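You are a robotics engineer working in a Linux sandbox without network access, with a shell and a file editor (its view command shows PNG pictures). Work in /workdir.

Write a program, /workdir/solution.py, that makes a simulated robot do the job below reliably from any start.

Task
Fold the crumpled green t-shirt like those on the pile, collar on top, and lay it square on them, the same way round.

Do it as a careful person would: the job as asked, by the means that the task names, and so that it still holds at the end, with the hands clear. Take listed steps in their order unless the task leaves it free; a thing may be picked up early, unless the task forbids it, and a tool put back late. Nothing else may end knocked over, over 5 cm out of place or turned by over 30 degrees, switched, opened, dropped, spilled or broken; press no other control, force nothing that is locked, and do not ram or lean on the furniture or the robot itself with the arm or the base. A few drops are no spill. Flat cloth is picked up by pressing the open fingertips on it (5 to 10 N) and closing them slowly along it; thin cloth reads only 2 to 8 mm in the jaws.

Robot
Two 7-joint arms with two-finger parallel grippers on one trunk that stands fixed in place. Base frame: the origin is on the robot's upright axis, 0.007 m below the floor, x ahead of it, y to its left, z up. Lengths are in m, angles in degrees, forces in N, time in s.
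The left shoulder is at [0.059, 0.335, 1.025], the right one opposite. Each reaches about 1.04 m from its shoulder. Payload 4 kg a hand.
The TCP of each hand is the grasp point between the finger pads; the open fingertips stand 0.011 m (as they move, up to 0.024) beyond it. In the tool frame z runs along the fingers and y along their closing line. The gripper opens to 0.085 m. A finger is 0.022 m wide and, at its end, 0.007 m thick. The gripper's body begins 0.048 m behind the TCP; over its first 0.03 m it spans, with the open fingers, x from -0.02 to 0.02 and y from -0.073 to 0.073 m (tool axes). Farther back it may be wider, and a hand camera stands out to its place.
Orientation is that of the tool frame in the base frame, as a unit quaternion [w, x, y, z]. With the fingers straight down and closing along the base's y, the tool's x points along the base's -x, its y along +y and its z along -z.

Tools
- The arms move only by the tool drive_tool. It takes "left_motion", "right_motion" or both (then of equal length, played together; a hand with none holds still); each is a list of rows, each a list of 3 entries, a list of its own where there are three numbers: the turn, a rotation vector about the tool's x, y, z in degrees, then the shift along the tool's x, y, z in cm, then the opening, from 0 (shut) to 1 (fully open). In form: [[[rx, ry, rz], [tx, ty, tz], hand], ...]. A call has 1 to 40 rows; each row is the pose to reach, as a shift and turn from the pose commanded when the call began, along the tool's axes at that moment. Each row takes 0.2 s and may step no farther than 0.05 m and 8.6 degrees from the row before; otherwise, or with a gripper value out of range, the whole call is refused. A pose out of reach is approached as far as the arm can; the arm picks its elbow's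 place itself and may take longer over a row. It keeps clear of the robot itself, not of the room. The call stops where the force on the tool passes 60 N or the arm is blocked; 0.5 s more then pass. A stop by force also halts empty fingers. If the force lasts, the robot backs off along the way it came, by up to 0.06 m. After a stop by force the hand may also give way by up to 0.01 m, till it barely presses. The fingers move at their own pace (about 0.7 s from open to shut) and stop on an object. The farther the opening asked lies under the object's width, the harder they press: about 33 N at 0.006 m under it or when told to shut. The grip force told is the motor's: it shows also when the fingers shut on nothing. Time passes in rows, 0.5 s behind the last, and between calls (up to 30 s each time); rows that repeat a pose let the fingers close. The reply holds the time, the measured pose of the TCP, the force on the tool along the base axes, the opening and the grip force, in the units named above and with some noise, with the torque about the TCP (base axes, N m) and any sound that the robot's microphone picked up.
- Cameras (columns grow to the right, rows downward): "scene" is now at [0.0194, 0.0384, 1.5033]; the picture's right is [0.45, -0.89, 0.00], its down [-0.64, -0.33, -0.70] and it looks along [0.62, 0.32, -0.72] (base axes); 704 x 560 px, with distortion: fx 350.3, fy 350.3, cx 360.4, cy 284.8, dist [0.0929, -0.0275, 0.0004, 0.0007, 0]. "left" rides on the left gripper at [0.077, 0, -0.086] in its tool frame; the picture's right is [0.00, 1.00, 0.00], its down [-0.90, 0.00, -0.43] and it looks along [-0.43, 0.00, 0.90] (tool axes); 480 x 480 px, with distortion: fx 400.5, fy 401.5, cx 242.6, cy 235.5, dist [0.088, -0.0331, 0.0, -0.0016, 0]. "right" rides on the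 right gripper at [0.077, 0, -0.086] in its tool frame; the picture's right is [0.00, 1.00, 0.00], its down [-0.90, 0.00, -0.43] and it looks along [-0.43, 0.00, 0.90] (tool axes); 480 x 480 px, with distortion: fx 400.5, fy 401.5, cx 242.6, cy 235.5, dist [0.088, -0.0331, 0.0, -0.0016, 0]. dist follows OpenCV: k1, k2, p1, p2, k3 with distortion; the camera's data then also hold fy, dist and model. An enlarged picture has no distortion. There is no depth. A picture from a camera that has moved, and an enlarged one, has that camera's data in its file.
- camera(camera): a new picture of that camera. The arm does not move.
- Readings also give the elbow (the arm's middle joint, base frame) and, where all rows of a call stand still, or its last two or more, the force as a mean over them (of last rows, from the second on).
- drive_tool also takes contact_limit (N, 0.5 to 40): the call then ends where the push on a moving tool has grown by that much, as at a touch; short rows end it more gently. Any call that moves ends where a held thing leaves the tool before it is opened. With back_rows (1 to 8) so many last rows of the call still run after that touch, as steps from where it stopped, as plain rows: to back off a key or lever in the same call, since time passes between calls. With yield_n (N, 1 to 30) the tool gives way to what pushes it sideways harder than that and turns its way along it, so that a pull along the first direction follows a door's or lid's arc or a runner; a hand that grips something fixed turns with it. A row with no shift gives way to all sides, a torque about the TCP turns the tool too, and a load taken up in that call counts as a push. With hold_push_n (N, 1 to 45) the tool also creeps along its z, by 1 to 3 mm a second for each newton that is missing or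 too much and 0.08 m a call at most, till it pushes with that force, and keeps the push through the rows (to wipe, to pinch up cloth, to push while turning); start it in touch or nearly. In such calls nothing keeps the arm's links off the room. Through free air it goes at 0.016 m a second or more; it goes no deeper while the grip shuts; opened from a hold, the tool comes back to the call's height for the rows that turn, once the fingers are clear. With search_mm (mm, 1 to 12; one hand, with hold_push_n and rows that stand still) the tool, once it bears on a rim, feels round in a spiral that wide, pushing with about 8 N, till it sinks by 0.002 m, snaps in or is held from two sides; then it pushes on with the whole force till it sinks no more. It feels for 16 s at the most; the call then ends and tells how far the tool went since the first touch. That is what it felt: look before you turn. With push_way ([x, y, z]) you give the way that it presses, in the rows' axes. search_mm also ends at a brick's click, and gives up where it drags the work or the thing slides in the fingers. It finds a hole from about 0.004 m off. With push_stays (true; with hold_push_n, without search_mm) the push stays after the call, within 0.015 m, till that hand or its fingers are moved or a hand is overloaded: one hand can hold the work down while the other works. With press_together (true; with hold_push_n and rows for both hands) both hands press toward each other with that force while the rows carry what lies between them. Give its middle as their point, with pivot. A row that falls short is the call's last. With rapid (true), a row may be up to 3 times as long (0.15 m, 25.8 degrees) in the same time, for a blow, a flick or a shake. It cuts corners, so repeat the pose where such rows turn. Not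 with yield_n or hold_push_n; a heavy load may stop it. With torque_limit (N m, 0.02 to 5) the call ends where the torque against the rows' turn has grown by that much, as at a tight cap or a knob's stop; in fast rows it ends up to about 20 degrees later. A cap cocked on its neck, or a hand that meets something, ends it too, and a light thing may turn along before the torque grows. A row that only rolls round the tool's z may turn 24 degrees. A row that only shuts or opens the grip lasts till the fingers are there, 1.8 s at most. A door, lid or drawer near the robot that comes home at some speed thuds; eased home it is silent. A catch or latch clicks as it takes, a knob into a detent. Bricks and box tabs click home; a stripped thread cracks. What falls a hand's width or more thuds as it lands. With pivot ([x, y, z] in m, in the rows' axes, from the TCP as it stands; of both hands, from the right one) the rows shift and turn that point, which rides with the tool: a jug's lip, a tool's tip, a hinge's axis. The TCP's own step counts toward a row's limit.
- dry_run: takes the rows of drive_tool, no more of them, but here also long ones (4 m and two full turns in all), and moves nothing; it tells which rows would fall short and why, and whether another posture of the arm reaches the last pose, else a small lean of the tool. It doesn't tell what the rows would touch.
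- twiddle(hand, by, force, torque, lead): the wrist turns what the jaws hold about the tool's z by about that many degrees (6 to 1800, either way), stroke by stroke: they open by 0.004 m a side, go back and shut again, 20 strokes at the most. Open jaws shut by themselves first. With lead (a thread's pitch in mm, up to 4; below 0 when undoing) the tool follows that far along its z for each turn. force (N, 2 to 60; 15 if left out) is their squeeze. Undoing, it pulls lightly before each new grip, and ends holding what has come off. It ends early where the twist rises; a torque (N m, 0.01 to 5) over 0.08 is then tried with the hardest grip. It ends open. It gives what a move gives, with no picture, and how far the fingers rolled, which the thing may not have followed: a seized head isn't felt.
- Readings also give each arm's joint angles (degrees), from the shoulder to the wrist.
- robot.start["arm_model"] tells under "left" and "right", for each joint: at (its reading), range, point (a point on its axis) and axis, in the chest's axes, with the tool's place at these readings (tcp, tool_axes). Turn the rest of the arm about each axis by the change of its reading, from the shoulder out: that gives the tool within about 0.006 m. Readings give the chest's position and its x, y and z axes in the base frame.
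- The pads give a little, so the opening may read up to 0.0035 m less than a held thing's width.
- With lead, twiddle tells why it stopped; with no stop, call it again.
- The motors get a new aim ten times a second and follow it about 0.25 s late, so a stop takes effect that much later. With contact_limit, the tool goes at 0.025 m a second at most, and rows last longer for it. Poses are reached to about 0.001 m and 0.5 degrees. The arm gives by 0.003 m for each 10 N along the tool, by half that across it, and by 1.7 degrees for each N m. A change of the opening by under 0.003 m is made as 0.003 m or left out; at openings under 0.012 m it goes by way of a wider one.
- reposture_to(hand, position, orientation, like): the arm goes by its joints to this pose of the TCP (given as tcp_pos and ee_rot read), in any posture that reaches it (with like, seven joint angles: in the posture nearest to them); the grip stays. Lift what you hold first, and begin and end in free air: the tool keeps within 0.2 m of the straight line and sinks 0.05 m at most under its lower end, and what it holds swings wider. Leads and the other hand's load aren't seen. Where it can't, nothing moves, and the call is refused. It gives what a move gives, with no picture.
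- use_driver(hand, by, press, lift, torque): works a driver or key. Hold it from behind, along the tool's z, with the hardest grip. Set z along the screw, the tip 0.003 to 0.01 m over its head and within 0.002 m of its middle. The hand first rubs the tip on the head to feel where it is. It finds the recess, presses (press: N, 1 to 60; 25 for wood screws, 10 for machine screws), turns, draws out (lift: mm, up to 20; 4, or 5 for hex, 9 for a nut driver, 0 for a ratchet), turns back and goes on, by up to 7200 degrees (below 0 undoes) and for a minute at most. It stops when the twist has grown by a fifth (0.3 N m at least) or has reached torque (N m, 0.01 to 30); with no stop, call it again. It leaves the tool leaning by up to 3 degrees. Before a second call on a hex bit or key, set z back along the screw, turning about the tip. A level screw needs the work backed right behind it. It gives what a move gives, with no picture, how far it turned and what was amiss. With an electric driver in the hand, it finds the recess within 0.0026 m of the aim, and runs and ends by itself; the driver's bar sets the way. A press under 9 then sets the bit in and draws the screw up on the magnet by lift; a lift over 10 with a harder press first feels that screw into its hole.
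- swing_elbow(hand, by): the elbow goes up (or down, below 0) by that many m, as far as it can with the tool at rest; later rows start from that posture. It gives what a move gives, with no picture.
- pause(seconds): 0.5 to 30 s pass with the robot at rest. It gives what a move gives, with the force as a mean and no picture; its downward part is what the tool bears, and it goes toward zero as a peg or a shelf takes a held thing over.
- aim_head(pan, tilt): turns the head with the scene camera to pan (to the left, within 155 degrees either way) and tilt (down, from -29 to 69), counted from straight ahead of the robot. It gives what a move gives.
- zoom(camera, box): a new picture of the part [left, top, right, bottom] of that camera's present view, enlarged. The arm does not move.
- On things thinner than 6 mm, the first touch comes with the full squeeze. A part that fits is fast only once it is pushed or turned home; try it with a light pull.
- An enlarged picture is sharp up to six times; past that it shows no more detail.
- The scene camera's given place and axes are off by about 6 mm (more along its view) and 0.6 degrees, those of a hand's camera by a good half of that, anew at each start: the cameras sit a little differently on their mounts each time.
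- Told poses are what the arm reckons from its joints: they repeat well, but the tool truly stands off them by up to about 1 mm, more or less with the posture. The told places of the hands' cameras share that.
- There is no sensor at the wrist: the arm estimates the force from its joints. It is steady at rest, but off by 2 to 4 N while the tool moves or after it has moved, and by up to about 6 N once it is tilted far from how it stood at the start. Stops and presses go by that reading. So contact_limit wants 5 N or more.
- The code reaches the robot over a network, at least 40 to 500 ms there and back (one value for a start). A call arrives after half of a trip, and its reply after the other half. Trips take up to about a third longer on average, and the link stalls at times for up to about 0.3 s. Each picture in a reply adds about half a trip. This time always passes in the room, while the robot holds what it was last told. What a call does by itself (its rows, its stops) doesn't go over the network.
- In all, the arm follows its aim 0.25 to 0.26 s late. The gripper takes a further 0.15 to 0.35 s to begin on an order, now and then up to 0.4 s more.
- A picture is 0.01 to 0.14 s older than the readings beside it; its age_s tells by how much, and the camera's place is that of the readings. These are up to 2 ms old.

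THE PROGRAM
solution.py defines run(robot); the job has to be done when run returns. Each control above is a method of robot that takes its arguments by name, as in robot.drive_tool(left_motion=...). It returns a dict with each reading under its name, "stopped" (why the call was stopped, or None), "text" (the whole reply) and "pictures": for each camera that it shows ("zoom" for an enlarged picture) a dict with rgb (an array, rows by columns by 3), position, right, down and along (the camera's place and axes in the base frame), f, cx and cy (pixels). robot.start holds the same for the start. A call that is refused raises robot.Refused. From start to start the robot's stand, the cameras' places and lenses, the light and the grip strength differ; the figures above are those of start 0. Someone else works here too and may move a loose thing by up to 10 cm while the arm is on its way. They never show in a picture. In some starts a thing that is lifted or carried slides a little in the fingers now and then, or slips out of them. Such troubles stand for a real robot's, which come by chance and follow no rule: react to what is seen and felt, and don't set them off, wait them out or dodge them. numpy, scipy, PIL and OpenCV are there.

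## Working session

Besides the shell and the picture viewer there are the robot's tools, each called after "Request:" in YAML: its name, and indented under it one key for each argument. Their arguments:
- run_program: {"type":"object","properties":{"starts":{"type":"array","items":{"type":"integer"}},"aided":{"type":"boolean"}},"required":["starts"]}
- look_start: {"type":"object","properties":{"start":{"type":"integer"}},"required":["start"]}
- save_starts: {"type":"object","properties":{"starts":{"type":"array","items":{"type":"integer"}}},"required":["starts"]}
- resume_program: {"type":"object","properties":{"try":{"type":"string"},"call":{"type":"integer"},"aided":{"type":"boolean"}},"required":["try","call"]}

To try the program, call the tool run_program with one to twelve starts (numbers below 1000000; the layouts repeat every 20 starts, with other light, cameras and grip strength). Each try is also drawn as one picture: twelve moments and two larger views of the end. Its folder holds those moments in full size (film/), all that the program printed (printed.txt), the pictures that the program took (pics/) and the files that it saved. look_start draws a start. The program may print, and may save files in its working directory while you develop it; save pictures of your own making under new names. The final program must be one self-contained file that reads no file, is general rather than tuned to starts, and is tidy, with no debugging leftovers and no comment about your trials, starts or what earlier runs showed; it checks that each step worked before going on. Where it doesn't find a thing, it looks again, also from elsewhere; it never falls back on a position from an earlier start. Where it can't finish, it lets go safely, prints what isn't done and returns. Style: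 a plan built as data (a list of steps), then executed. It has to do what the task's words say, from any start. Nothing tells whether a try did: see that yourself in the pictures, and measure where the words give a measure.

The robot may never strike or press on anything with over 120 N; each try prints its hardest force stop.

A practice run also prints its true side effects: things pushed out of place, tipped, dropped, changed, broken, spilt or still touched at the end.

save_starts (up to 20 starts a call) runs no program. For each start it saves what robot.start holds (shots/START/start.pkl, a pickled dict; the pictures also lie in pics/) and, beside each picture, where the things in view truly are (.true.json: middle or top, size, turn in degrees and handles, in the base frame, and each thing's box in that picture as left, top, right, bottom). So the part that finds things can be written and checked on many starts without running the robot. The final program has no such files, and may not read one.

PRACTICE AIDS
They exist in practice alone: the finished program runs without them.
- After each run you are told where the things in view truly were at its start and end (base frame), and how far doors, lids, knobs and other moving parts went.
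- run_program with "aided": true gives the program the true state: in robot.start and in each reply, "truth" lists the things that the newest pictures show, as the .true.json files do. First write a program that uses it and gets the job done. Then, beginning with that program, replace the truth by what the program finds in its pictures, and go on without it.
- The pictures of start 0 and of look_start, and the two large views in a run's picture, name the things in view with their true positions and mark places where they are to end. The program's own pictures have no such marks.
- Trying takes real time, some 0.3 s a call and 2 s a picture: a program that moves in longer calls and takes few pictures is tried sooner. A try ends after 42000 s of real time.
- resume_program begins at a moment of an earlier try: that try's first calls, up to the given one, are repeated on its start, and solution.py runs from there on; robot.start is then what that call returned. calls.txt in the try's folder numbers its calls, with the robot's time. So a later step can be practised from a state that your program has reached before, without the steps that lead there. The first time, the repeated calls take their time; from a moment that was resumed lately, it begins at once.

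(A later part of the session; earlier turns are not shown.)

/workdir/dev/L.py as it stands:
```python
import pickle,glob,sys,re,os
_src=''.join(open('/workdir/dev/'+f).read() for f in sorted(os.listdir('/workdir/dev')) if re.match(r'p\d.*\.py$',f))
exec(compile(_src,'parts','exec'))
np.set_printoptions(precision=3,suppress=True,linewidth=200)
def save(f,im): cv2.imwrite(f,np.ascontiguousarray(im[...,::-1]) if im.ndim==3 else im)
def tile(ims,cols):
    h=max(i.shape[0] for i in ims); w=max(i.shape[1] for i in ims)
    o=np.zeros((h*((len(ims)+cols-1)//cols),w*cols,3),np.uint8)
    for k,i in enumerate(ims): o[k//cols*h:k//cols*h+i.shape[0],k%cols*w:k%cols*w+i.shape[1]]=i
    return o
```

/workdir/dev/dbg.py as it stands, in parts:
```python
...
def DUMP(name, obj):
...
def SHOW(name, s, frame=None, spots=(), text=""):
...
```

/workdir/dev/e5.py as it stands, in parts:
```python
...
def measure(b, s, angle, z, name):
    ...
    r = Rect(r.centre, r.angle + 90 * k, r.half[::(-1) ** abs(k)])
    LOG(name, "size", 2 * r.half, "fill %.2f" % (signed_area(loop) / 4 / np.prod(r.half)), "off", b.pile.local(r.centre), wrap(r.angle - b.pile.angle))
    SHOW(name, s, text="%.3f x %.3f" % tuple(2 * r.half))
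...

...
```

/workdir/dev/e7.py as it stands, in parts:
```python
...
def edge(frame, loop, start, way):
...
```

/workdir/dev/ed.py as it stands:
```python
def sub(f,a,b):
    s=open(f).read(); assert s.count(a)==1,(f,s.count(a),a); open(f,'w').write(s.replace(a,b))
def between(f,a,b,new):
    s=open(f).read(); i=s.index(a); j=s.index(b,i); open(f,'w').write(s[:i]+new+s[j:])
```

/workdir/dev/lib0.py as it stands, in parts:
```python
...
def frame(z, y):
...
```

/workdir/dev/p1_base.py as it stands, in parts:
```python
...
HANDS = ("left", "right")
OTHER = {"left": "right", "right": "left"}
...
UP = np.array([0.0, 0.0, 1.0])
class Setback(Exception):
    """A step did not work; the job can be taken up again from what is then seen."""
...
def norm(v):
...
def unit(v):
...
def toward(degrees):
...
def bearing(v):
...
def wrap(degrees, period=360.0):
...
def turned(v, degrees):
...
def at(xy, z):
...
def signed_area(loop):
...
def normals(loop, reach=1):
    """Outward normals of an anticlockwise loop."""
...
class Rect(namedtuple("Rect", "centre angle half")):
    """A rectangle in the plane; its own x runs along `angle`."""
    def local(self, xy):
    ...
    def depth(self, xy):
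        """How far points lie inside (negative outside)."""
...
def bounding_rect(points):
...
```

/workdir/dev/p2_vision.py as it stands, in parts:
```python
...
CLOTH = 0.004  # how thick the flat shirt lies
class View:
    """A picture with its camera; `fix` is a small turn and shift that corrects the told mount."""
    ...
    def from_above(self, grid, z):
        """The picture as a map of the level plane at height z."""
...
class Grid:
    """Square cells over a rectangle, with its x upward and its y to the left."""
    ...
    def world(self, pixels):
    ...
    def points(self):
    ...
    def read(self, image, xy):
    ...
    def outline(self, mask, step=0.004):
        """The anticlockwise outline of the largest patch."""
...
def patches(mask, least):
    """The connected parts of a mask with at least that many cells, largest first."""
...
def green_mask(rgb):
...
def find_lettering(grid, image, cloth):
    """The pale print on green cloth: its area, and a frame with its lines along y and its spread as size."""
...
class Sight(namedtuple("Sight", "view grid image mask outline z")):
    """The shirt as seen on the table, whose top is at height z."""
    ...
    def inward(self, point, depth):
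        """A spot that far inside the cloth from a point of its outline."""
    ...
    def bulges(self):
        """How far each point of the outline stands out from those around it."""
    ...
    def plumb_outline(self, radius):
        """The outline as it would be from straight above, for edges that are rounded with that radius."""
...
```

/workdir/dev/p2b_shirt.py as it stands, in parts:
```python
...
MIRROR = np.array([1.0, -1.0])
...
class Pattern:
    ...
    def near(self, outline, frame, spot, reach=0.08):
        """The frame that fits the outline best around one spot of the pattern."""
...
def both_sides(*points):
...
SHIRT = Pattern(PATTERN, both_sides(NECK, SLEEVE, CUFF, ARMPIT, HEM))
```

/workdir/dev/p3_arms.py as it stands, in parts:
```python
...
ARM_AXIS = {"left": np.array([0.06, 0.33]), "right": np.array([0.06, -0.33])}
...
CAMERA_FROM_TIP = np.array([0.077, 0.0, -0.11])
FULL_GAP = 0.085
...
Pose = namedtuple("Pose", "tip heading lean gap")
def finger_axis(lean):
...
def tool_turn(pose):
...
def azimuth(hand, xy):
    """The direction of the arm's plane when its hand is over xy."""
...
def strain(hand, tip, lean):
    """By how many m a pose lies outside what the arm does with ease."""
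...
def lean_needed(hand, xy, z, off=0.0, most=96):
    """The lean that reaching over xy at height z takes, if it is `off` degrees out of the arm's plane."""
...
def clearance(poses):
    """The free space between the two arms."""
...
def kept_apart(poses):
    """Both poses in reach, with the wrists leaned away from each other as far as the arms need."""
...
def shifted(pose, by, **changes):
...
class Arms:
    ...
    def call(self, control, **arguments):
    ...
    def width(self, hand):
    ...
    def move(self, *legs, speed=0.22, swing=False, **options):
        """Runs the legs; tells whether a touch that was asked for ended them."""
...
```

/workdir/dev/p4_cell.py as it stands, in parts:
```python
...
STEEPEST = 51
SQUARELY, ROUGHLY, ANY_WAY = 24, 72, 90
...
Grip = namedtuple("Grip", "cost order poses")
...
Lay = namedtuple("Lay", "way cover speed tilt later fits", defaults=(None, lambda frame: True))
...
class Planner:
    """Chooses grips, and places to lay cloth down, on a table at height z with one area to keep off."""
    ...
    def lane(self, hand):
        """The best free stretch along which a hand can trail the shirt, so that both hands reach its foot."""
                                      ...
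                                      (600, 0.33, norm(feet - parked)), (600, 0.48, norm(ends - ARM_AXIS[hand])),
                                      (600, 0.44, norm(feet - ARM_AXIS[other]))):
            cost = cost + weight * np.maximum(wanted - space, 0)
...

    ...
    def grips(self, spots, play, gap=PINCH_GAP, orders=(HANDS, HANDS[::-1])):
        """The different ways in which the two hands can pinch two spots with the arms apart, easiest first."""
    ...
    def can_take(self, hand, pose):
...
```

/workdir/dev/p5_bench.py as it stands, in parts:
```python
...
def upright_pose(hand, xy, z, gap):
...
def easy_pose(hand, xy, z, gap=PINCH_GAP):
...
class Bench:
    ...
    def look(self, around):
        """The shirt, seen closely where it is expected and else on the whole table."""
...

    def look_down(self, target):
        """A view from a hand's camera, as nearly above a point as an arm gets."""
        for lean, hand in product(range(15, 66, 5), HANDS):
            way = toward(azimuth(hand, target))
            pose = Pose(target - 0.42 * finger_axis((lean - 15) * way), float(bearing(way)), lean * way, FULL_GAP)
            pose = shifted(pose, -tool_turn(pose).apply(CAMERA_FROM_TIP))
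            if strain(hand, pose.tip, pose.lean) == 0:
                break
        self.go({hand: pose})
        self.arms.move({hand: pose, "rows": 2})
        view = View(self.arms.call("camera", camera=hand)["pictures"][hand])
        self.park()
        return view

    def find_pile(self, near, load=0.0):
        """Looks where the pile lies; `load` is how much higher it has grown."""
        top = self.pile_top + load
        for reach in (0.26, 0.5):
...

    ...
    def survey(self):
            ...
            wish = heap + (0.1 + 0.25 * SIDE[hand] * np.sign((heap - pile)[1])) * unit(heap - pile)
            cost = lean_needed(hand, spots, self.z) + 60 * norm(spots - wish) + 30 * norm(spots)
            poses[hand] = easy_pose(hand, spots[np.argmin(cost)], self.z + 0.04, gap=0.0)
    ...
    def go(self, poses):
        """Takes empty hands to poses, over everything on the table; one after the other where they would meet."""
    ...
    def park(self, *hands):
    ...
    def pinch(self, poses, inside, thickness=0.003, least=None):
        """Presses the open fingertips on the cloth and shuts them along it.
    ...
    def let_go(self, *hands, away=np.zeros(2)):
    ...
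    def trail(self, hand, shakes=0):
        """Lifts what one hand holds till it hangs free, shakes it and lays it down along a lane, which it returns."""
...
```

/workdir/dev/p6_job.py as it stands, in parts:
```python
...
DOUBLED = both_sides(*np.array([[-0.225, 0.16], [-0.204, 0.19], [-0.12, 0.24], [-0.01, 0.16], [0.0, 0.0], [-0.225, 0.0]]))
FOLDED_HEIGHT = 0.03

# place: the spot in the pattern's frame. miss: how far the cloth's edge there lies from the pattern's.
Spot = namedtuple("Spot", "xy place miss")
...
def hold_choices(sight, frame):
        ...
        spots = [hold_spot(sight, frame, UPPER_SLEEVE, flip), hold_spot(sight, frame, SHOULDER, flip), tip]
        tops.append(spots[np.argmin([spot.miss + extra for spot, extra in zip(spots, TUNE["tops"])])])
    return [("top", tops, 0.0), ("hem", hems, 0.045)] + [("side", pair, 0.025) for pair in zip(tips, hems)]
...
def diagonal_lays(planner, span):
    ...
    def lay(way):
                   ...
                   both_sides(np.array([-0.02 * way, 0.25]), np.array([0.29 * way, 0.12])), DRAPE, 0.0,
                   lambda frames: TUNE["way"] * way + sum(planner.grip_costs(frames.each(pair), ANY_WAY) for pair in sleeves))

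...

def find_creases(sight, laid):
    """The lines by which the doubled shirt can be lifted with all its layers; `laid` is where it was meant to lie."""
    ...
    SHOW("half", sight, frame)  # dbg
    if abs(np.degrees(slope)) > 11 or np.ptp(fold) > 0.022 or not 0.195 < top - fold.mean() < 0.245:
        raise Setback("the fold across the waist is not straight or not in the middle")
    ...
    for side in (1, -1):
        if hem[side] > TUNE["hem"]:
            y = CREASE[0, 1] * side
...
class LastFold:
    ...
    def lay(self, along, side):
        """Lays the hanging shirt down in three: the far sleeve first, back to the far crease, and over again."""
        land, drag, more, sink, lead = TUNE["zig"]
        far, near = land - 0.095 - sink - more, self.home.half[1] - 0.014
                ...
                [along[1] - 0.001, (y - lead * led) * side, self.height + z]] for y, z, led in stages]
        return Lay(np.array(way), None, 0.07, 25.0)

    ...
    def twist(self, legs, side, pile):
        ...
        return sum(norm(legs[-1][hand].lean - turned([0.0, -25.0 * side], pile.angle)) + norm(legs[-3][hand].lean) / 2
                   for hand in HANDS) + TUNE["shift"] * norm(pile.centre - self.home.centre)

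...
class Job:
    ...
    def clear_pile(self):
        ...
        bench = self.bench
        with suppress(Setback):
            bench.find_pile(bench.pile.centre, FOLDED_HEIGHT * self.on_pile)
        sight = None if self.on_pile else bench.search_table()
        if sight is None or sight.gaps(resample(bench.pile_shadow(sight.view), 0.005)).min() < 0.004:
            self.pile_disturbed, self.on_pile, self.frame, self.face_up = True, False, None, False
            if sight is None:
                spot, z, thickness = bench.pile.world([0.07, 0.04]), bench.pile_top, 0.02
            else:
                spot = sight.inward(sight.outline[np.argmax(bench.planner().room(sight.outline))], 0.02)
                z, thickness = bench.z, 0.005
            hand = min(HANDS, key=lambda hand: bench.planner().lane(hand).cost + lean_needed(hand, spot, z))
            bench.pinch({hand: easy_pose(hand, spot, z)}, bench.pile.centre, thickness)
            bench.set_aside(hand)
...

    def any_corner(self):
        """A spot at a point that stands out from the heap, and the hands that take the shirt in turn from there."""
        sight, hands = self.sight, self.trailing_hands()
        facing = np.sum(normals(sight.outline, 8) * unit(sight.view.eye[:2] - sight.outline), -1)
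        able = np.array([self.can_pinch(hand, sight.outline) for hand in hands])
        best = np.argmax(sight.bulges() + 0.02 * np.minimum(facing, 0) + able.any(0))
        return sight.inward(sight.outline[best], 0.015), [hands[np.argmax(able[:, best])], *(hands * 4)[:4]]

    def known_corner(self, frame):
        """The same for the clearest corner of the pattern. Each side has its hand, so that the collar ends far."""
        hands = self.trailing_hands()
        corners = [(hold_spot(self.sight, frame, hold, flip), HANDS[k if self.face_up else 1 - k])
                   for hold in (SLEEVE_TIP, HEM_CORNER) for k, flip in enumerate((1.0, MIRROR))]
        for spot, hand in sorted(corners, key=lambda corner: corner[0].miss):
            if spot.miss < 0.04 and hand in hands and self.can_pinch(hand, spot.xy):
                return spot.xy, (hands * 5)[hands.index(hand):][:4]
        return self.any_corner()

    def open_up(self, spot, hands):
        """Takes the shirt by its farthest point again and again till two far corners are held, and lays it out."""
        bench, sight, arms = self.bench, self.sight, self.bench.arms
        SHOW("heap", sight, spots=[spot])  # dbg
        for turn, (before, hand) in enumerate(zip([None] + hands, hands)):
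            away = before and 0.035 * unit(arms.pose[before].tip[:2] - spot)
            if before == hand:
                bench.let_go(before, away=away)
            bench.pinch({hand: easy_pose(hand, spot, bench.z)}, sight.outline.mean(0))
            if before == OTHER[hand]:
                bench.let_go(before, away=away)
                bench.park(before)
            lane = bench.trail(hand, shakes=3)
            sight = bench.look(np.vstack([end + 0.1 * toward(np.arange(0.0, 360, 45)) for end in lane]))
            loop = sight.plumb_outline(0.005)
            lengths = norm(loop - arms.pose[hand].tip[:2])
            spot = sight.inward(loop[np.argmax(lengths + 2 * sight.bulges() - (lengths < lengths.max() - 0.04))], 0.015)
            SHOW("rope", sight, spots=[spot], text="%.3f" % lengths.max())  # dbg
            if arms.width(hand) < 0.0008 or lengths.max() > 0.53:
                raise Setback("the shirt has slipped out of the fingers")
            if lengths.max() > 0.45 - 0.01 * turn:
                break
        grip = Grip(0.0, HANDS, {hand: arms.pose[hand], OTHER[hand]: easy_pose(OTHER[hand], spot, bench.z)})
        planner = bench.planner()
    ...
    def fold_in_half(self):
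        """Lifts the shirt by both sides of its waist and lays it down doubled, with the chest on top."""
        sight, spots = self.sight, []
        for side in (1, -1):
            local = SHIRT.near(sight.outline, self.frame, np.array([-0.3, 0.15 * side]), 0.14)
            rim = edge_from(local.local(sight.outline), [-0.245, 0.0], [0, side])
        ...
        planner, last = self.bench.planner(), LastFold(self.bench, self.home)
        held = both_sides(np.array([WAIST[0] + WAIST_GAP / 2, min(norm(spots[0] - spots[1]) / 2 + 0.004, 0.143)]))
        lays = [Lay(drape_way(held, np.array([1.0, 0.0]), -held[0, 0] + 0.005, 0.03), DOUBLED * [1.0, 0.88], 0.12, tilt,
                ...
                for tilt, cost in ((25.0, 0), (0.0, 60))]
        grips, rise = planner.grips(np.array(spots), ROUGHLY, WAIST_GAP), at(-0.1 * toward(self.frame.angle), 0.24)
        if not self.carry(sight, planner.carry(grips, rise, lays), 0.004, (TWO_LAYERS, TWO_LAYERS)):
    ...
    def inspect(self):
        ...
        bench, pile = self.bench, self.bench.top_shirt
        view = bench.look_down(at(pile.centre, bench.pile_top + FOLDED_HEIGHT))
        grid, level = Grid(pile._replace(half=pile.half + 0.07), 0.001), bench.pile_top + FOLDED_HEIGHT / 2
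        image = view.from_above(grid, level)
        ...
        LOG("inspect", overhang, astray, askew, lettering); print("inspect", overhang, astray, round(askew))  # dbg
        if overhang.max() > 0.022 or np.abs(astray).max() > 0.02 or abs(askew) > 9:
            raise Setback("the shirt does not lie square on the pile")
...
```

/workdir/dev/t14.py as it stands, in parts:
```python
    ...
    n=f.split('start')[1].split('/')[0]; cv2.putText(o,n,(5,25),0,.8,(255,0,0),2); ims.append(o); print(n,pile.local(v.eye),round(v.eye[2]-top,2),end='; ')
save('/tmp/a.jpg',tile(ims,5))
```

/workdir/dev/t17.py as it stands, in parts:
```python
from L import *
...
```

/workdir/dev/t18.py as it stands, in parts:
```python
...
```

```bash
cd /workdir/dev; cat > t19.py <<'E'
from t17 import *
rows=[]
for d in glob.glob('/workdir/shots/*'):
    n=os.path.basename(d); T,P=stand(n); o=T.local(np.zeros(2)); rows.append((round(T.angle),round(float(-o[0]),2),round(float(o[1]),2),n))
for r in sorted(rows,key=lambda r:(r[0]>20,r[1])): print('%s:(%d,%.2f,%.2f)'%(r[3],*r[:3]),end=' ')
E
python t19.py; echo; python - <<'E'
from L import *
LOG=print
pic,fix,area,z,tr,pile=pickle.load(open('/workdir/runs/015_start12/k040_look.pkl','rb'))
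b=pickle.load(open(glob.glob('/workdir/runs/015_start12/k*bench.pkl')[0],'rb'))
v=View(pic,fix); g=Grid(Rect(*area),.0015); im=v.from_above(g,z+CLOTH); m=patches(green_mask(im),5000)[0]; s=Sight(v,g,im,m,g.outline(m),z)
tip=np.array([0.392,0.819,0.771]); loop=s.plumb_outline(.005); L=norm(loop-tip[:2]); spot=s.inward(loop[np.argmax(L+2*s.bulges()-(L<L.max()-.04))],.015)
P=Planner(Rect(*b['table']),z,Rect(*pile)); r=easy_pose('right',spot,z); print(spot,r,strain('right',r.tip,r.lean),P.lane('left'),P.table)
l=upright_pose('left',tip[:2],tip[2],0)
for dz in (0,.0225,.15): 
    ps=kept_apart({'left':shifted(l,dz*UP),'right':shifted(r,dz*UP)}); print(dz,clearance(ps),[P.can_take(h,p) for h,p in ps.items()],[p.lean for p in ps.values()])
E
```

```text
1009:(5,0.69,0.29) 108:(6,0.69,0.21) 2009:(5,0.69,0.29) 11:(-2,0.69,0.30) 13:(3,0.69,0.30) 2011:(-2,0.69,0.30) 1011:(-2,0.69,0.30) 102:(-2,0.70,0.30) 2010:(-2,0.70,0.29) 2:(-2,0.70,0.30) 103:(6,0.70,0.29) 1010:(-2,0.70,0.29) 22:(-2,0.70,0.30) 10:(-2,0.70,0.29) 2002:(-2,0.70,0.30) 2014:(1,0.71,0.28) 5:(0,0.71,0.28) 2005:(0,0.71,0.28) 21:(-2,0.71,0.30) 2018:(3,0.71,0.30) 2001:(-2,0.71,0.30) 14:(0,0.71,0.08) 105:(0,0.71,0.28) 101:(-2,0.71,0.30) 1:(-2,0.71,0.30) 34:(1,0.71,0.28) 47:(-5,0.72,0.30) 36:(-5,0.73,0.29) 2008:(6,0.74,0.06) 2019:(4,0.76,0.03) 19:(4,0.76,0.03) 15:(4,0.84,0.06) 106:(49,0.69,0.31) 8:(51,0.69,0.31) 2006:(49,0.69,0.31) 9:(50,0.69,0.29) 6:(49,0.69,0.31) 2013:(48,0.69,0.30) 2015:(49,0.69,0.31) 3:(51,0.70,0.29) 23:(51,0.70,0.29) 17:(51,0.70,0.30) 2000:(48,0.70,0.30) 2003:(51,0.70,0.29) 2017:(50,0.70,0.30) 0:(48,0.70,0.30) 20:(48,0.70,0.30) 1012:(51,0.71,0.29) 2004:(48,0.71,0.29) 104:(48,0.71,0.29) 2012:(51,0.71,0.29) 18:(48,0.71,0.30) 12:(51,0.71,0.29) 4:(48,0.71,0.29) 27:(40,0.72,0.10) 7:(40,0.72,0.40) 2007:(40,0.72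,0.10) 107:(40,0.72,0.40) 2016:(40,0.73,0.29) 16:(40,0.73,0.29) 
[0.669 0.497] Pose(tip=array([0.669, 0.497, 0.744]), heading=53.660617104183046, lean=array([42.961, 58.4  ]), gap=0.04) 0.013647037466463896 Lane(cost=np.float64(43.20000000000042), start=array([0.591, 0.276]), end=array([0.393, 0.821])) Rect(centre=array([0.736, 0.45 ]), angle=np.float64(51.0), half=array([0.312, 0.6  ]))
0 0.27585849686213904 [np.True_, np.False_] [array([0., 0.]), array([42.961, 58.4  ])]
0.0225 0.2703010579296878 [np.True_, np.False_] [array([0., 0.]), array([43.85 , 59.609])]
0.15 0.26255650997147956 [np.True_, np.True_] [array([0., 0.]), array([42.961, 58.4  ])]
```

```bash
cd /workdir/dev; cat > seq.py <<'E'
import re,sys,glob
for R in sys.argv[1:]:
  for f in sorted(glob.glob(f'/workdir/runs/{R}_start*/log.txt'),key=lambda f:int(f.split('start')[1].split('/')[0])):
    L=open(f).read().split('\n'); o=[]; hold=None; step=''
    for i,l in enumerate(L):
        w=l.split()
        if not w: continue
        if w[0]=='STEP':
            step=' '.join(w[1:3]); t=int(float(w[-1]))
            n={'fold its':'HALF','slide the':'','fold the':'LAST','push the':'OK'}.get(step)
            if n: o.append('%s@%d'%(n,t))
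        elif w[0]=='SETBACK': o.append('!!['+' '.join(w[1:])[4:40]+']')
        elif w[0]=='REPINCH': o.append('re')
        elif w[0]=='match': o.append('(%s%s%s)'%(w[1].lstrip('0'),'^' if w[3]=='1' else 'v',w[5].lstrip('0'))); hold=None
        elif w[0]=='hold': hold=w[1]
        elif w[0][0]=='#' and 'drive_tool' in l and 'rapid' in l and int(w[4])>=30 and step=='spread the' and i+2<len(L) and not L[i+2].startswith('      r ') and ' w 0.00' in L[i+1]: o.append(L[i+1].split()[0]); hold=None
        elif w[0]=='plan' and step=='spread the': o.append(hold or 'D')
        elif w[0]=='Traceback': o.append('CRASH')
    print(f.split('start')[1].split('/')[0]+':',' '.join(o))
E
python seq.py 013 015
```

```text
0: (.42v.26) r r l D (1.02v.70) top (1.40^.83) HALF@174 !![pile cannot be made out] !![pile cannot be made out] !![pile cannot be made out] !![pile cannot be made out] !![pile cannot be made out] !![pile cannot be made out] !![pile cannot be made out] !![pile cannot be made out] !![pile cannot be made out] !![pile cannot be made out]
1: (.40v.26) r r D (.82^.60) top (.92^.79) HALF@126 LAST@172 !![shirt does not lie square on the pil] (.43v.29) r r D (.88^.71) top
2: (.39v.26) r r D (.68^.48) side (1.76^1.01) HALF@146 LAST@198 OK@245
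3: (.43v.27) r r l r D (.54v.48) top (.99^.84) HALF@202 !![pile cannot be made out] !![pile cannot be made out] !![pile cannot be made out]
5: (.39v.26) r r D (.88v.57) top (1.09^.71) side (1.05^.87) HALF@181 !![chest does not lie smooth on top] (.49v.53) l r D (1.10^.77) top (1.26^1.04) HALF@323 LAST@375 OK@424
7: (.46v.28) r r l D (1.13^.72) side (1.52^.97) HALF@171 LAST@225 OK@272
10: (.39v.26) r r D (.87v.72) top (1.14^.86) HALF@146 LAST@199 OK@246
12: (.47v.27) r r D (.32^.45) l r D (.30^.40) r r l D (.58^.58) r D (1.15v.77) top
13: (.40v.27) r r D (1.02^.61) top (.98^.84) HALF@137 LAST@187 !![shirt does not lie square on the pil] (.33v.25) r r l r D
14: (.37v.26) r r l D (.91v.69) top (1.04^.87) HALF@158 LAST@206 !![chest does not lie smooth on top of ] (.45v.27) r r l r D
15: (.37v.28) r !![1 steps farther than a row can; noth] (.31v.24) l r D (.99v.70) top (1.00^.93) HALF@181 !![ve was stopped: stopped in row 17 (r] (.45^.53) r !![1 steps farther than a row can; noth] (.31^.24) l r l D
19: (.36v.26) r r l D (.35v.51) r D (.36v.54) r D (1.15v.65) side (.88^.82) side (.72^.76) side (1.21^.89) HALF@297 LAST@343 OK@389
0: (.42v.26) l l l l D (.72v.65) top (1.19^.77) top (1.00^.79) HALF@199 LAST@252 OK@448
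1: (.40v.26) r r l r D (.39v.43) r r l D (.49v.51) side (1.13^.97) HALF@254 LAST@306 OK@471
2: (.39v.26) r r D (1.06v.77) top (1.18^.83) HALF@140 LAST@193 OK@387
3: (.42v.27) l l l l D (.75v.63) top (1.14^.84) HALF@187 LAST@239 OK@436
5: (.40v.26) r r l r D (1.00v.66) top (1.17^.78) side (1.46^1.00) HALF@230 LAST@283 re OK@485
7: (.44v.28) r r D (1.03v.74) top (1.12^.83) HALF@146 LAST@199 OK@403 !![pile cannot be made out]
12: (.44v.27) l l l !![hands cannot lay the shirt out from ] (.51v.41) l D (1.00v.73) top (1.21^.81) HALF@191 LAST@242 OK@440
14: (.37v.26) r r l D (.47v.59) side (.70^.46) hem (.77^.78) top (.98^.87) HALF@225 LAST@276 OK@473
15: (.37v.28) r r D (.46v.46) r D (.89^.64) top (1.17^.91) HALF@180 re re re !![fingers get too little cloth] (1.26^.85) top (1.23^1.01) HALF@253 re re !![hands cannot take the shirt to the p]
16: (.40v.26) r r D (.39v.38) r D (.93v.75) top (1.05^.81) HALF@174 LAST@220 OK@415
19: (.36v.26) r r D (.55v.52) top (.78^.68) side (1.07^.84) HALF@160 LAST@209 OK@381
27: (.38v.26) l l D (.38v.60) l D (1.12^.77) side (1.43^.97) HALF@176 !![pile cannot be made out] (.34v.43) l l D (.39v.44) l l D
```

```bash
cd /workdir/dev; cat > t20.py <<'E'
from L import *
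ims=[]
for f in sorted(sum([glob.glob('/workdir/runs/%s*/k*_final.pkl'%r) for r in sys.argv[1:]],[])):
    pic,pile,top,tr=pickle.load(open(f,'rb')); pile=Rect(*pile); v=View(pic); g=Grid(pile._replace(half=pile.half+.04),.001)
    im=v.from_above(g,top+.015); m=patches(green_mask(im),20000)[0]; let=find_lettering(g,im,m)
    own=pile.local(g.points()); G=np.log(np.float32(im[...,1])+1)
    pr=let.frame._replace(half=let.frame.half*1.75+.012).depth(g.points())>0
    inner=(np.abs(own)<pile.half-.022).all(-1); lc=pile.local(let.frame.centre)
    collar=(own[...,0]>lc[0]+.03)&(np.abs(own[...,1]-lc[1])<.065)|(own[...,0]>lc[0]+.075)
    zone=inner&~pr&~collar
    def blur(s): 
        w=np.float32(zone); return cv2.GaussianBlur(G*w,(0,0),s)/np.maximum(cv2.GaussianBlur(w,(0,0),s),1e-3)
    lo=blur(5); hi=blur(1.5)-lo
    t=sorted(tr['pile'],key=lambda x:-x[0][2])[0]; h=tr['shirt']['top_z']-t[0][2]-.0105
    loop=pile.local(g.outline(m)); br=bounding_rect(loop); fill=signed_area(loop)/4/np.prod(br.half)
    n=f.split('runs/')[1].split('/')[0].replace('_start','/')
    print(n,'h %d'%(1000*h),'shade %.2f'%np.subtract(*np.percentile(lo[zone],[98,2])),'std %.3f'%lo[zone].std(),'edge %.3f'%np.percentile(np.abs(hi[zone]),99.5),'fill %.2f'%fill,'over',np.int32(1000*np.r_[loop.max(0)-pile.half,-loop.min(0)-pile.half]),'size',np.int32(2000*np.sort(br.half)),'ang %.0f'%wrap(br.angle,90),'pl',np.int32(1000*pile.local(np.array(t[0]))),'%.0f'%wrap(t[1]-pile.angle),np.int32(1000*pile.half))
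    o=np.uint8(np.clip((np.exp(G)/np.median(np.exp(G)[m])-.4)*255,0,255))[...,None].repeat(3,-1).copy(); o[...,2][zone]//=2; cv2.putText(o,n,(5,20),0,.6,(255,0,0),2); ims.append(o)
save('/tmp/a.jpg',tile(ims,6))
E
python t20.py 013 015
```

```text
013/1 h 28 shade 0.12 std 0.025 edge 0.051 fill 0.89 over [10 -8  0 39] size [213 224] ang 2 pl [ 4 -4] 1 [109  91]
013/10 h 41 shade 0.14 std 0.039 edge 0.045 fill 0.86 over [-3 -2  9  9] size [190 226] ang -0 pl [ 2 -2] 0 [110  91]
013/13 h 40 shade 0.40 std 0.110 edge 0.071 fill 0.85 over [ 6 23 -5 -4] size [204 226] ang 0 pl [ 1 -1] 1 [112  93]
013/14 h 52 shade 0.29 std 0.074 edge 0.084 fill 0.86 over [ 2 -1 39  1] size [177 263] ang 1 pl [ 5 -3] 1 [110  90]
013/19 h 42 shade 0.29 std 0.072 edge 0.063 fill 0.87 over [ 6 16 -1 15] size [208 228] ang -4 pl [ 3 -2] -0 [111  90]
013/2 h 44 shade 0.24 std 0.064 edge 0.075 fill 0.85 over [ 1 -3  7  9] size [192 228] ang -1 pl [ 3 -1] -1 [110  92]
013/5 h 37 shade 0.17 std 0.039 edge 0.058 fill 0.89 over [20 -5 -5 -2] size [177 239] ang -0 pl [ 3 -2] 0 [112  92]
013/7 h 37 shade 0.29 std 0.067 edge 0.067 fill 0.85 over [10 -4 -5 19] size [207 228] ang 1 pl [2 1] 2 [113  95]
015/0 h 46 shade 0.13 std 0.036 edge 0.048 fill 0.84 over [11  2 12 10] size [191 244] ang -5 pl [ 2 -1] -0 [109  91]
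015/1 h 31 shade 0.18 std 0.039 edge 0.048 fill 0.92 over [ 7  4  4 17] size [206 232] ang 1 pl [-1  4] -2 [111  92]
015/12 h 32 shade 0.17 std 0.038 edge 0.052 fill 0.87 over [ 6  4 23 23] size [208 250] ang 4 pl [0 0] -1 [110  92]
015/14 h 42 shade 0.18 std 0.042 edge 0.046 fill 0.87 over [ 9  8 14  4] size [193 249] ang 3 pl [ 0 -2] -0 [112  90]
015/16 h 35 shade 0.18 std 0.042 edge 0.052 fill 0.85 over [ 9  4 10 14] size [200 237] ang 4 pl [1 0] -1 [109  90]
015/19 h 42 shade 0.43 std 0.099 edge 0.069 fill 0.88 over [ 4  7 16 10] size [196 242] ang 0 pl [ 1 -1] 0 [110  89]
015/2 h 31 shade 0.24 std 0.057 edge 0.050 fill 0.92 over [ 2 -2 10  4] size [186 236] ang 0 pl [-1 -2] -0 [111  92]
015/3 h 35 shade 0.13 std 0.032 edge 0.044 fill 0.90 over [12 10  0 20] size [209 233] ang 5 pl [0 2] 0 [111  93]
015/5 h 29 shade 0.16 std 0.045 edge 0.054 fill 0.92 over [12 10 -2  3] size [198 228] ang -1 pl [ 2 -1] 1 [110  91]
015/7 h 51 shade 0.59 std 0.147 edge 0.257 fill 0.80 over [17 11 38 -4] size [189 279] ang -5 pl [1 7] 2 [113  95]
```

```bash
cd /workdir/dev; grep -n -A9 "def set_aside" old/013/p5_bench.py; cat > t21.py <<'E'
from t17 import *
for n,v in ((1,.03),(2,.08),(5,-.07),(14,-.22),(19,-.17),(15,-.17),(0,-.22),(3,-.32),(7,-.12),(27,-.37)):
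    T,P=stand(n); home=P.keep_off; now=T.world([-.03,v]); o=[]
    P.keep_off=Rect((home.centre+now)/2,home.angle,home.half+np.abs(home.local(now))/2)
    for h in HANDS:
        c,a,b=P.lane(h); o.append((h[0],int(c),int(lean_needed(h,T.world([.04,v+.04]),P.z+.04)),T.local(a).round(2).tolist(),T.local(b).round(2).tolist()))
    print(n,*o)
E
python t21.py
```

```text
269:    def set_aside(self, hand):
270-        """Lays what one hand holds on the freest part of the table and lets go."""
271-        lane = self.planner().lane(0.3)
272-        self.trail(hand, lane[OTHER[hand]], lane[hand])
273-        self.let_go(hand)
274-        self.park()
275-
276-    def free_hands(self):
277-        """Puts down whatever the hands still hold and takes them away."""
278-        arms = self.arms
1 ('l', 72, 36, [-0.15, 0.2], [0.31, 0.55]) ('r', 45, 0, [-0.12, 0.54], [0.19, 0.06])
2 ('l', 88, 27, [-0.18, 0.25], [0.31, 0.56]) ('r', 47, 0, [-0.11, 0.59], [0.19, 0.09])
5 ('l', 49, 42, [-0.15, 0.11], [0.23, 0.56]) ('r', 44, 0, [-0.14, 0.43], [0.19, -0.05])
14 ('l', 20, 36, [-0.08, -0.02], [0.03, 0.56]) ('r', 48, 0, [-0.14, 0.29], [0.19, -0.18])
19 ('l', 32, 30, [-0.08, -0.04], [0.01, 0.54]) ('r', 79, 15, [-0.13, 0.33], [0.21, -0.15])
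15 ('l', 48, 48, [-0.06, -0.04], [-0.07, 0.54]) ('r', 149, 27, [-0.13, 0.37], [0.17, -0.12])
0 ('l', 36, 18, [-0.16, 0.08], [0.27, 0.48]) ('r', 267, 51, [0.01, 0.33], [-0.17, -0.23])
3 ('l', 40, 27, [-0.15, -0.0], [0.23, 0.44]) ('r', 282, 69, [0.0, 0.3], [-0.13, -0.17])
7 ('l', 36, 27, [-0.15, 0.09], [0.23, 0.54]) ('r', 194, 45, [-0.02, 0.53], [-0.11, 0.06])
27 ('l', 36, 21, [-0.15, -0.21], [0.23, 0.24]) ('r', 275, 42, [-0.02, 0.17], [-0.17, -0.39])
```

```bash
cd /workdir/dev; cat > hw.py <<'E'
import re,sys,glob,numpy as np
num=lambda s:np.array([float(x) for x in re.findall(r'-?\d+\.?\d*(?:e-?\d+)?',s)])
for R in sys.argv[1:]:
  for f in sorted(glob.glob(f'/workdir/runs/{R}_start*/log.txt')):
    L=open(f).read().split('\n'); on=False; tips={}; tr=None
    for i,l in enumerate(L):
        if l.startswith('hold '): hold=l.split()[1]
        if l.startswith('      truth') and not on: tr=num(l)[:15].reshape(5,3)[:,:2]
        if l.startswith('STEP'): on=l.startswith('STEP fold its'); tips={}
        if on and 'hold_push' in l:
            for m in L[i+1:i+3]:
                if m[6:9] in('l [','r ['): tips[m[6]]=num(m)[:6]
        if on and l.startswith('half:') and len(tips)==2 and tr is not None:
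            hm=tr[:2].mean(0); y=tr[0]-tr[1]; y/=np.linalg.norm(y); x=np.array([y[1],-y[0]]); x*=np.sign(x@(tr[4]-hm))
            own=num(l.split('own')[1]).reshape(5,2); t=sorted(tips.values(),key=lambda p:-(p[:2]-hm)@y); ang=np.degrees(np.arctan2(x[1],x[0]))
            print(f.split('runs/')[1].split('/')[0].replace('_start','/'),hold,'len %d'%(1000*(tr[4]-hm)@x),'pinch',[int(1000*(p[:2]-hm)@x) for p in t],[int(1000*(p[:2]-hm)@y) for p in t],'hd',[int((p[3]-ang+180)%360-180) for p in t],'ln',[int(p[4]) for p in t],'hem-neck',np.int32(1000*(own[:2,0]-own[4,0])),'top',l.split()[4],'fold',round(num(l.split('fold')[1].split(']')[0]).mean(),3))
E
python hw.py 013 015
```

```text
013/0 top len 255 pinch [218, 206] [132, -143] hd [86, 87] ln [0, 24] hem-neck [  7 -16] top 0.009 fold -0.214
013/1 top len 217 pinch [216, 178] [79, -200] hd [-98, -73] ln [0, 18] hem-neck [  7 -28] top -0.000 fold -0.217
013/10 top len 278 pinch [210, 211] [135, -141] hd [-90, 77] ln [13, 3] hem-neck [-12 -30] top 0.001 fold -0.224
013/13 top len 252 pinch [218, 212] [134, -149] hd [-92, 87] ln [0, 1] hem-neck [  0 -20] top -0.001 fold -0.223
013/14 top len 258 pinch [221, 212] [134, -150] hd [-91, 88] ln [1, 0] hem-neck [ -6 -20] top 0.012 fold -0.219
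013/19 side len 329 pinch [194, 121] [63, -219] hd [-104, -80] ln [9, 36] hem-neck [-6  5] top 0.023 fold -0.202
013/2 side len 416 pinch [214, 214] [149, -131] hd [78, 90] ln [28, 18] hem-neck [  4 -24] top 0.008 fold -0.214
013/3 top len 269 pinch [186, 205] [164, -120] hd [94, 94] ln [1, 21] hem-neck [-28 -21] top 0.010 fold -0.217
013/5 top len 419 pinch [211, 214] [148, -141] hd [-89, 91] ln [0, 0] hem-neck [-14 -30] top 0.004 fold -0.226
013/7 side len 334 pinch [117, 191] [231, -44] hd [105, 105] ln [36, 46] hem-neck [33 21] top 0.019 fold -0.204
015/0 top len 216 pinch [199, 219] [172, -123] hd [93, 93] ln [0, 12] hem-neck [-26 -26] top 0.005 fold -0.223
015/1 side len 406 pinch [221, 207] [131, -158] hd [-92, -116] ln [0, 27] hem-neck [ -4 -15] top 0.022 fold -0.204
015/12 top len 229 pinch [214, 212] [144, -136] hd [90, 89] ln [0, 27] hem-neck [-11 -15] top 0.014 fold -0.22
015/14 top len 305 pinch [212, 213] [138, -151] hd [-89, 90] ln [1, 0] hem-neck [ -9 -15] top -0.000 fold -0.225
015/15 top len 393 pinch [204, 212] [140, -132] hd [-77, 55] ln [22, 36] hem-neck [-53 -57] top -0.003 fold -0.245
015/16 top len 239 pinch [210, 209] [129, -148] hd [89, 90] ln [0, 25] hem-neck [-18 -24] top -0.000 fold -0.228
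015/19 side len 301 pinch [208, 199] [112, -161] hd [-92, -56] ln [1, 42] hem-neck [-20 -67] top 0.011 fold -0.22
015/2 top len 250 pinch [218, 213] [137, -145] hd [-90, 89] ln [1, 0] hem-neck [-13 -57] top 0.008 fold -0.221
015/3 top len 248 pinch [216, 214] [152, -139] hd [90, 90] ln [0, 18] hem-neck [-37 -19] top 0.004 fold -0.23
015/5 side len 398 pinch [211, 196] [161, -130] hd [86, 86] ln [24, 18] hem-neck [30  0] top 0.019 fold -0.207
015/7 top len 275 pinch [218, 213] [141, -142] hd [89, 89] ln [1, 18] hem-neck [8 0] top 0.010 fold -0.214
```

```bash
cd /workdir/dev; mkdir -p old/015; cp p*.py v1.py dbg.py old/015/; python - <<'E'
from ed import *
between('p6_job.py','''        land, drag, more, sink, lead = TUNE["zig"]''','''        return Lay(np.array(way), None, 0.07, 25.0)''','''        near, far = self.home.half[1] - 0.014, -self.home.half[1]
        stages = [(far + 0.17, 0.34, WAIST_LEAD), (far + 0.16, 0.325, WAIST_LEAD), (far + 0.041, 0.245, WAIST_LEAD),
                  (far - 0.074, 0.15, WAIST_LEAD), (far - 0.064, 0.145, WAIST_LEAD), (near - 0.02, 0.03, 0), (near, 0.016, 0)]
        way = [[[along[0] + 0.001, y * side, self.height + z], [along[1] - 0.001, (y - lead) * side, self.height + z]]
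               for y, z, lead in stages]
''')
sub('p6_job.py','FOLDED_HEIGHT = 0.03\n','FOLDED_HEIGHT = 0.03\nWAIST_LEAD = 0.02  # the doubled waist is stiffer than the shoulders, so its hand goes ahead\n')
sub('p6_job.py','zip(spots, TUNE["tops"])','zip(spots, (0.0, 0.006, 0.008))')
sub('p6_job.py','lambda frames: TUNE["way"] * way + sum(','lambda frames: sum(')
sub('p6_job.py','TUNE["hem"]','-0.04')
sub('p6_job.py','TUNE["shift"] * norm','60 * norm')
sub('p6_job.py','''or not 0.195 < top - fold.mean() < 0.245:''','''or top > 0.016 or not 0.2 < top - fold.mean() < 0.24:''')
sub('p6_job.py','''            hand = min(HANDS, key=lambda hand: bench.planner().lane(hand).cost + lean_needed(hand, spot, z))
''','''            hand = max(HANDS, key=lambda hand: norm(bench.planner().lane(hand).end - bench.pile.centre)
                       - (lean_needed(hand, spot, z) > STEEPEST))
''')
sub('p4_cell.py','''(600, 0.44, norm(feet - ARM_AXIS[other]))):''','''(600, 0.44, norm(feet - ARM_AXIS[other])), (300, 0.12, self.table.depth(starts))):''')
between('p6_job.py','    def any_corner(self):','        grip = Grip(0.0, HANDS','''    def any_corner(self):
        """A spot at a point that stands out from the heap, and the hand that takes it."""
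        sight, hands = self.sight, self.trailing_hands()
        facing = np.sum(normals(sight.outline, 8) * unit(sight.view.eye[:2] - sight.outline), -1)
        able = np.array([self.can_pinch(hand, sight.outline) for hand in hands])
        best = np.argmax(sight.bulges() + 0.02 * np.minimum(facing, 0) + able.any(0))
        return sight.inward(sight.outline[best], 0.015), hands[np.argmax(able[:, best])]

    def known_corner(self, frame):
        """The same for the clearest corner of the pattern. Each side has its hand, so that the collar ends far."""
        hands = self.trailing_hands()
        corners = [(hold_spot(self.sight, frame, hold, flip), HANDS[k if self.face_up else 1 - k])
                   for hold in (SLEEVE_TIP, HEM_CORNER) for k, flip in enumerate((1.0, MIRROR))]
        for spot, hand in sorted(corners, key=lambda corner: corner[0].miss):
            if spot.miss < 0.04 and hand in hands and self.can_pinch(hand, spot.xy):
                return spot.xy, hand
        return self.any_corner()

    def open_up(self, spot, hand):
        """Takes the shirt by its farthest point again and again till two far corners are held, and lays it out."""
        bench, sight, arms, before = self.bench, self.sight, self.bench.arms, None
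        SHOW("heap", sight, spots=[spot])  # dbg
        for long_enough in np.arange(0.45, 0.395, -0.01):
            away = before and 0.035 * unit(arms.pose[before].tip[:2] - spot)
            if before == hand:
                bench.let_go(before, away=away)
            bench.pinch({hand: easy_pose(hand, spot, bench.z)}, sight.outline.mean(0))
            if before == OTHER[hand]:
                bench.let_go(before, away=away)
                bench.park(before)
            lane = bench.trail(hand, shakes=3)
            sight = bench.look(np.vstack([end + 0.1 * toward(np.arange(0.0, 360, 45)) for end in lane]))
            lengths = norm(sight.plumb_outline(0.005) - arms.pose[hand].tip[:2])
            handy = self.can_pinch(OTHER[hand], sight.outline)
            foot = np.argmax(lengths + 2 * sight.bulges() + 0.1 * handy - (lengths < lengths.max() - 0.04))
            spot = sight.inward(sight.plumb_outline(0.005)[foot], 0.015)
            SHOW("rope", sight, spots=[spot], text="%.3f" % lengths.max())  # dbg
            if arms.width(hand) < 0.0008 or lengths.max() > 0.53:
                raise Setback("the shirt has slipped out of the fingers")
            if handy[foot] and lengths.max() > long_enough:
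                break
            before, hand = hand, OTHER[hand] if handy[foot] and OTHER[hand] in self.trailing_hands() else hand
        else:
            raise Setback("the shirt does not shake out to its full length")
''')
between('p6_job.py','''        sight, spots = self.sight, []
        for side in (1, -1):
            local''','''        held = both_sides(np.array([WAIST[0]''','''        with suppress(Setback):
            self.check_pile()
        sight, planner, last, spots = self.sight, self.bench.planner(), LastFold(self.bench, self.home), np.zeros((2, 2))
        for k, side in enumerate((1, -1)):
            local = SHIRT.near(sight.outline, self.frame, np.array([-0.3, 0.15 * side]), 0.14)
            rim = edge_from(local.local(sight.outline), [-0.245, 0.0], [0, side])
            spots[k] = local.world([WAIST[0], rim[1] - 0.014 * side])
        for grip in planner.grips(spots, ROUGHLY, WAIST_GAP)[:1]:
            spots = np.array([onto_cloth(grip.poses[hand], spots.mean(0)) for hand in grip.order])
        SHOW("flat", sight, self.frame, spots=spots)  # dbg
''')
sub('p6_job.py','planner.grips(np.array(spots), ROUGHLY, WAIST_GAP), at(','planner.grips(spots, ROUGHLY, WAIST_GAP), at(')
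sub('p6_job.py','''def find_creases(sight, laid):''','''def onto_cloth(pose, inside):
    """Where a pinch at an edge has to aim if its fingers lean, and so touch with their heels, or shut across the edge."""
    inward = unit(inside - pose.tip[:2])
    across = abs(toward(pose.heading + 90.0) @ inward)
    return pose.tip[:2] + 0.008 * (across * inward + pose.lean / max(norm(pose.lean), 20.0))


def find_creases(sight, laid):''')
between('p5_bench.py','    def look_down(self','    def find_pile','''    def look_down(self, target):
        """Three views from a hand's camera side by side, the middle one as nearly above a point as an arm gets."""
        for lean, hand in product(range(15, 66, 5), HANDS):
            way = toward(azimuth(hand, target))
            pose = Pose(target - 0.42 * finger_axis((lean - 15) * way), float(bearing(way)), lean * way, FULL_GAP)
            pose = shifted(pose, -tool_turn(pose).apply(CAMERA_FROM_TIP))
            if strain(hand, pose.tip, pose.lean) == 0:
                break
        poses, views = [shifted(pose, at(aside * turned(way, 90.0), 0.0)) for aside in (-0.07, 0.0, 0.07)], []
        self.go({hand: poses[0]})
        for pose in poses:
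            self.arms.move({hand: pose}, {"rows": 2})
            views.append(View(self.arms.call("camera", camera=hand)["pictures"][hand]))
        self.park()
        return views

''')
sub('p6_job.py','''        view = bench.look_down(at(pile.centre, bench.pile_top + FOLDED_HEIGHT))
''','''        views = bench.look_down(at(pile.centre, bench.pile_top + FOLDED_HEIGHT))
        view = views[1]
        DUMP("stereo", [v.picture for v in views])  # dbg
''')
sub('p6_job.py','''        if overhang.max() > 0.022 or''','''        if overhang.max() > 0.018 or''')
s=open('v1.py').read()
open('v1.py','w').write('\nLAST_RESTART = 400.0\n')
E
grep -n TUNE p*.py; sh b.sh v1.py; rm -rf /tmp/fake*; FS="0 3" sh ft.sh 27 0 1 15 19 2008 7; grep -l Traceback /tmp/fake*/log.txt; python t18.py 27 7 0 12 16 15 1 19
```

```text
27: #0 c113 sk8 g0 T0 t0 @-32 | <top #0 c134 sk-16 g24 T40 t1 @-56 | #0 c206 sk40 g32 T25 t4 @-0 | @2 | LF c85 g34 sw9 T25 s1 -0.373] 
0: #0 c106 sk0 g0 T0 t0 @-48 | <top #0 c118 sk-24 g18 T40 t0 @-72 | #0 c216 sk48 g25 T25 t3 @0 | @2 | LF c93 g34 sw8 T25 s1 -0.224] push 0 lean short 0.152 push 0 lean short 0.034 
1: #0 c44 sk0 g0 T0 t0 @2 | <top #0 c57 sk0 g3 T40 t0 @2 | #0 c146 sk-32 g15 T25 t2 @-30 | @2 | LF c120 g69 sw24 T25 s-1 0.076] push 0 lean short 0.451 
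15: #0 c147 sk0 g0 T0 t0 @-4 | <top #0 c318 sk0 g42 T0 t0 @-4 | #0 c380 sk0 g165 T25 t3 @-4 | @2 | LF c162 g72 sw-2 T25 s-1 -0.174] push 0 lean short 0.203 push 0 lean short 0.133 push 0 lean short 0.063 
19: #0 c89 sk8 g0 T0 t0 @4 | <top #0 c172 sk8 g21 T40 t0 @4 | #0 c227 sk-32 g77 T25 t4 @-36 | @2 | LF c127 g60 sw31 T25 s-1 -0.273] push 0 lean short 0.101 
2008: #0 c68 sk8 g0 T0 t0 @2 | <top #0 c128 sk8 g15 T40 t0 @2 | #1 c204 sk40 g59 T25 t4 @34 | @2 | LF c100 g32 sw-25 T25 s1 -0.224] push 0 lean short 0.152 
7: #0 c107 sk8 g0 T0 t0 @-32 | <top #0 c134 sk-16 g24 T40 t0 @-56 | #0 c208 sk40 g32 T25 t3 @-0 | @2 | LF c101 g35 sw9 T25 s1 -0.124] push 0 lean short 0.253 push 0 lean short 0.147 push 0 lean short 0.077 
Stopped, since the arms would be in each other's way. Not do 
27: #0 c113 sk8 g0 T0 t0 @-32 | <top t1 <side t1 #0 c113 sk8 g0 T0 t0 @-32 | <top #0 c119 sk-16 g12 T40 t0 @-56 | #0 c206 sk40 g32 T25 t4 @-0 | @2 | LF c85 g34 sw9 T25 s1 -0.373] 
0: #0 c106 sk0 g0 T0 t0 @-48 | <top t0 <side t1 #0 c106 sk0 g0 T0 t0 @-48 | <top #0 c106 sk-24 g9 T40 t0 @-72 | #0 c216 sk48 g25 T25 t3 @0 | @2 | LF c93 g34 sw8 T25 s1 -0.224] push 0 lean short 0.152 push 0 lean short 0.034 
1: #0 c44 sk0 g0 T0 t0 @2 | <top #51 c331 sk-80 g3 T0 t1 @102 | #1 c240 sk-40 g84 T25 t3 @142 | SB push 0 lean short 0.401 
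15: #0 c147 sk0 g0 T0 t0 @-4 | <top t1 <side t0 #0 c145 sk0 g0 T0 t0 @-4 | <top #0 c318 sk0 g42 T0 t0 @-4 | #0 c380 sk0 g165 T25 t3 @-4 | @2 | LF c162 g72 sw-2 T25 s-1 -0.174] push 0 lean short 0.203 push 0 lean short 0.133 push 0 lean short 0.063 
19: #0 c89 sk8 g0 T0 t0 @4 | <top t1 <side #0 c220 sk0 g36 T0 t0 @69 | #0 c248 sk-32 g92 T25 t3 @-36 | @2 | LF c127 g60 sw31 T25 s-1 -0.273] push 0 lean short 0.101 
2008: #0 c68 sk8 g0 T0 t0 @2 | <top t1 <side #0 c199 sk8 g33 T0 t0 @75 | #0 c237 sk40 g92 T25 t4 @34 | @2 | LF c100 g32 sw-25 T25 s1 -0.224] push 0 lean short 0.152 
7: #0 c107 sk8 g0 T0 t0 @-32 | <top t1 <side t1 #0 c106 sk8 g0 T0 t0 @-32 | <top #0 c113 sk-16 g6 T40 t0 @-56 | #0 c208 sk40 g32 T25 t3 @-0 | @2 | LF c101 g35 sw9 T25 s1 -0.124] push 0 lean short 0.253 push 0 lean short 0.147 push 0 lean short 0.077 
27 ('l', 40, [-0.09, -0.19], [0.11, 0.36], 0.58, 0, 42, 0.53) ('r', 239, [-0.02, 0.17], [-0.17, -0.39], 0.58, 6, 87, 0.17)
7 ('l', 43, [-0.09, 0.01], [0.11, 0.56], 0.58, 0, 48, 0.52) ('r', 56, [-0.04, 0.49], [-0.09, -0.08], 0.58, 18, 81, 0.15)
0 ('l', 42, [-0.09, -0.0], [0.13, 0.54], 0.58, 0, 39, 0.53) ('r', 95, [0.01, 0.33], [-0.11, -0.18], 0.53, 21, 90, 0.14)
12 ('l', 44, [-0.09, -0.02], [0.07, 0.54], 0.58, 0, 36, 0.53) ('r', 162, [-0.02, 0.29], [-0.11, -0.18], 0.48, 27, 87, 0.13)
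16 ('l', 43, [-0.08, -0.0], [0.07, 0.56], 0.58, 0, 42, 0.53) ('r', 64, [-0.04, 0.41], [-0.09, -0.17], 0.58, 21, 90, 0.14)
15 ('l', 45, [-0.06, -0.12], [-0.07, 0.45], 0.58, 0, 69, 0.47) ('r', 90, [-0.1, 0.38], [0.11, -0.17], 0.58, 42, 90, 0.34)
1 ('l', 33, [-0.05, -0.02], [0.03, 0.56], 0.58, 0, 75, 0.32) ('r', 20, [-0.07, 0.42], [0.05, -0.14], 0.58, 0, 51, 0.45)
19 ('l', 26, [-0.08, -0.18], [0.01, 0.39], 0.58, 0, 63, 0.43) ('r', 54, [-0.08, 0.4], [0.03, -0.17], 0.58, 12, 90, 0.29)
```

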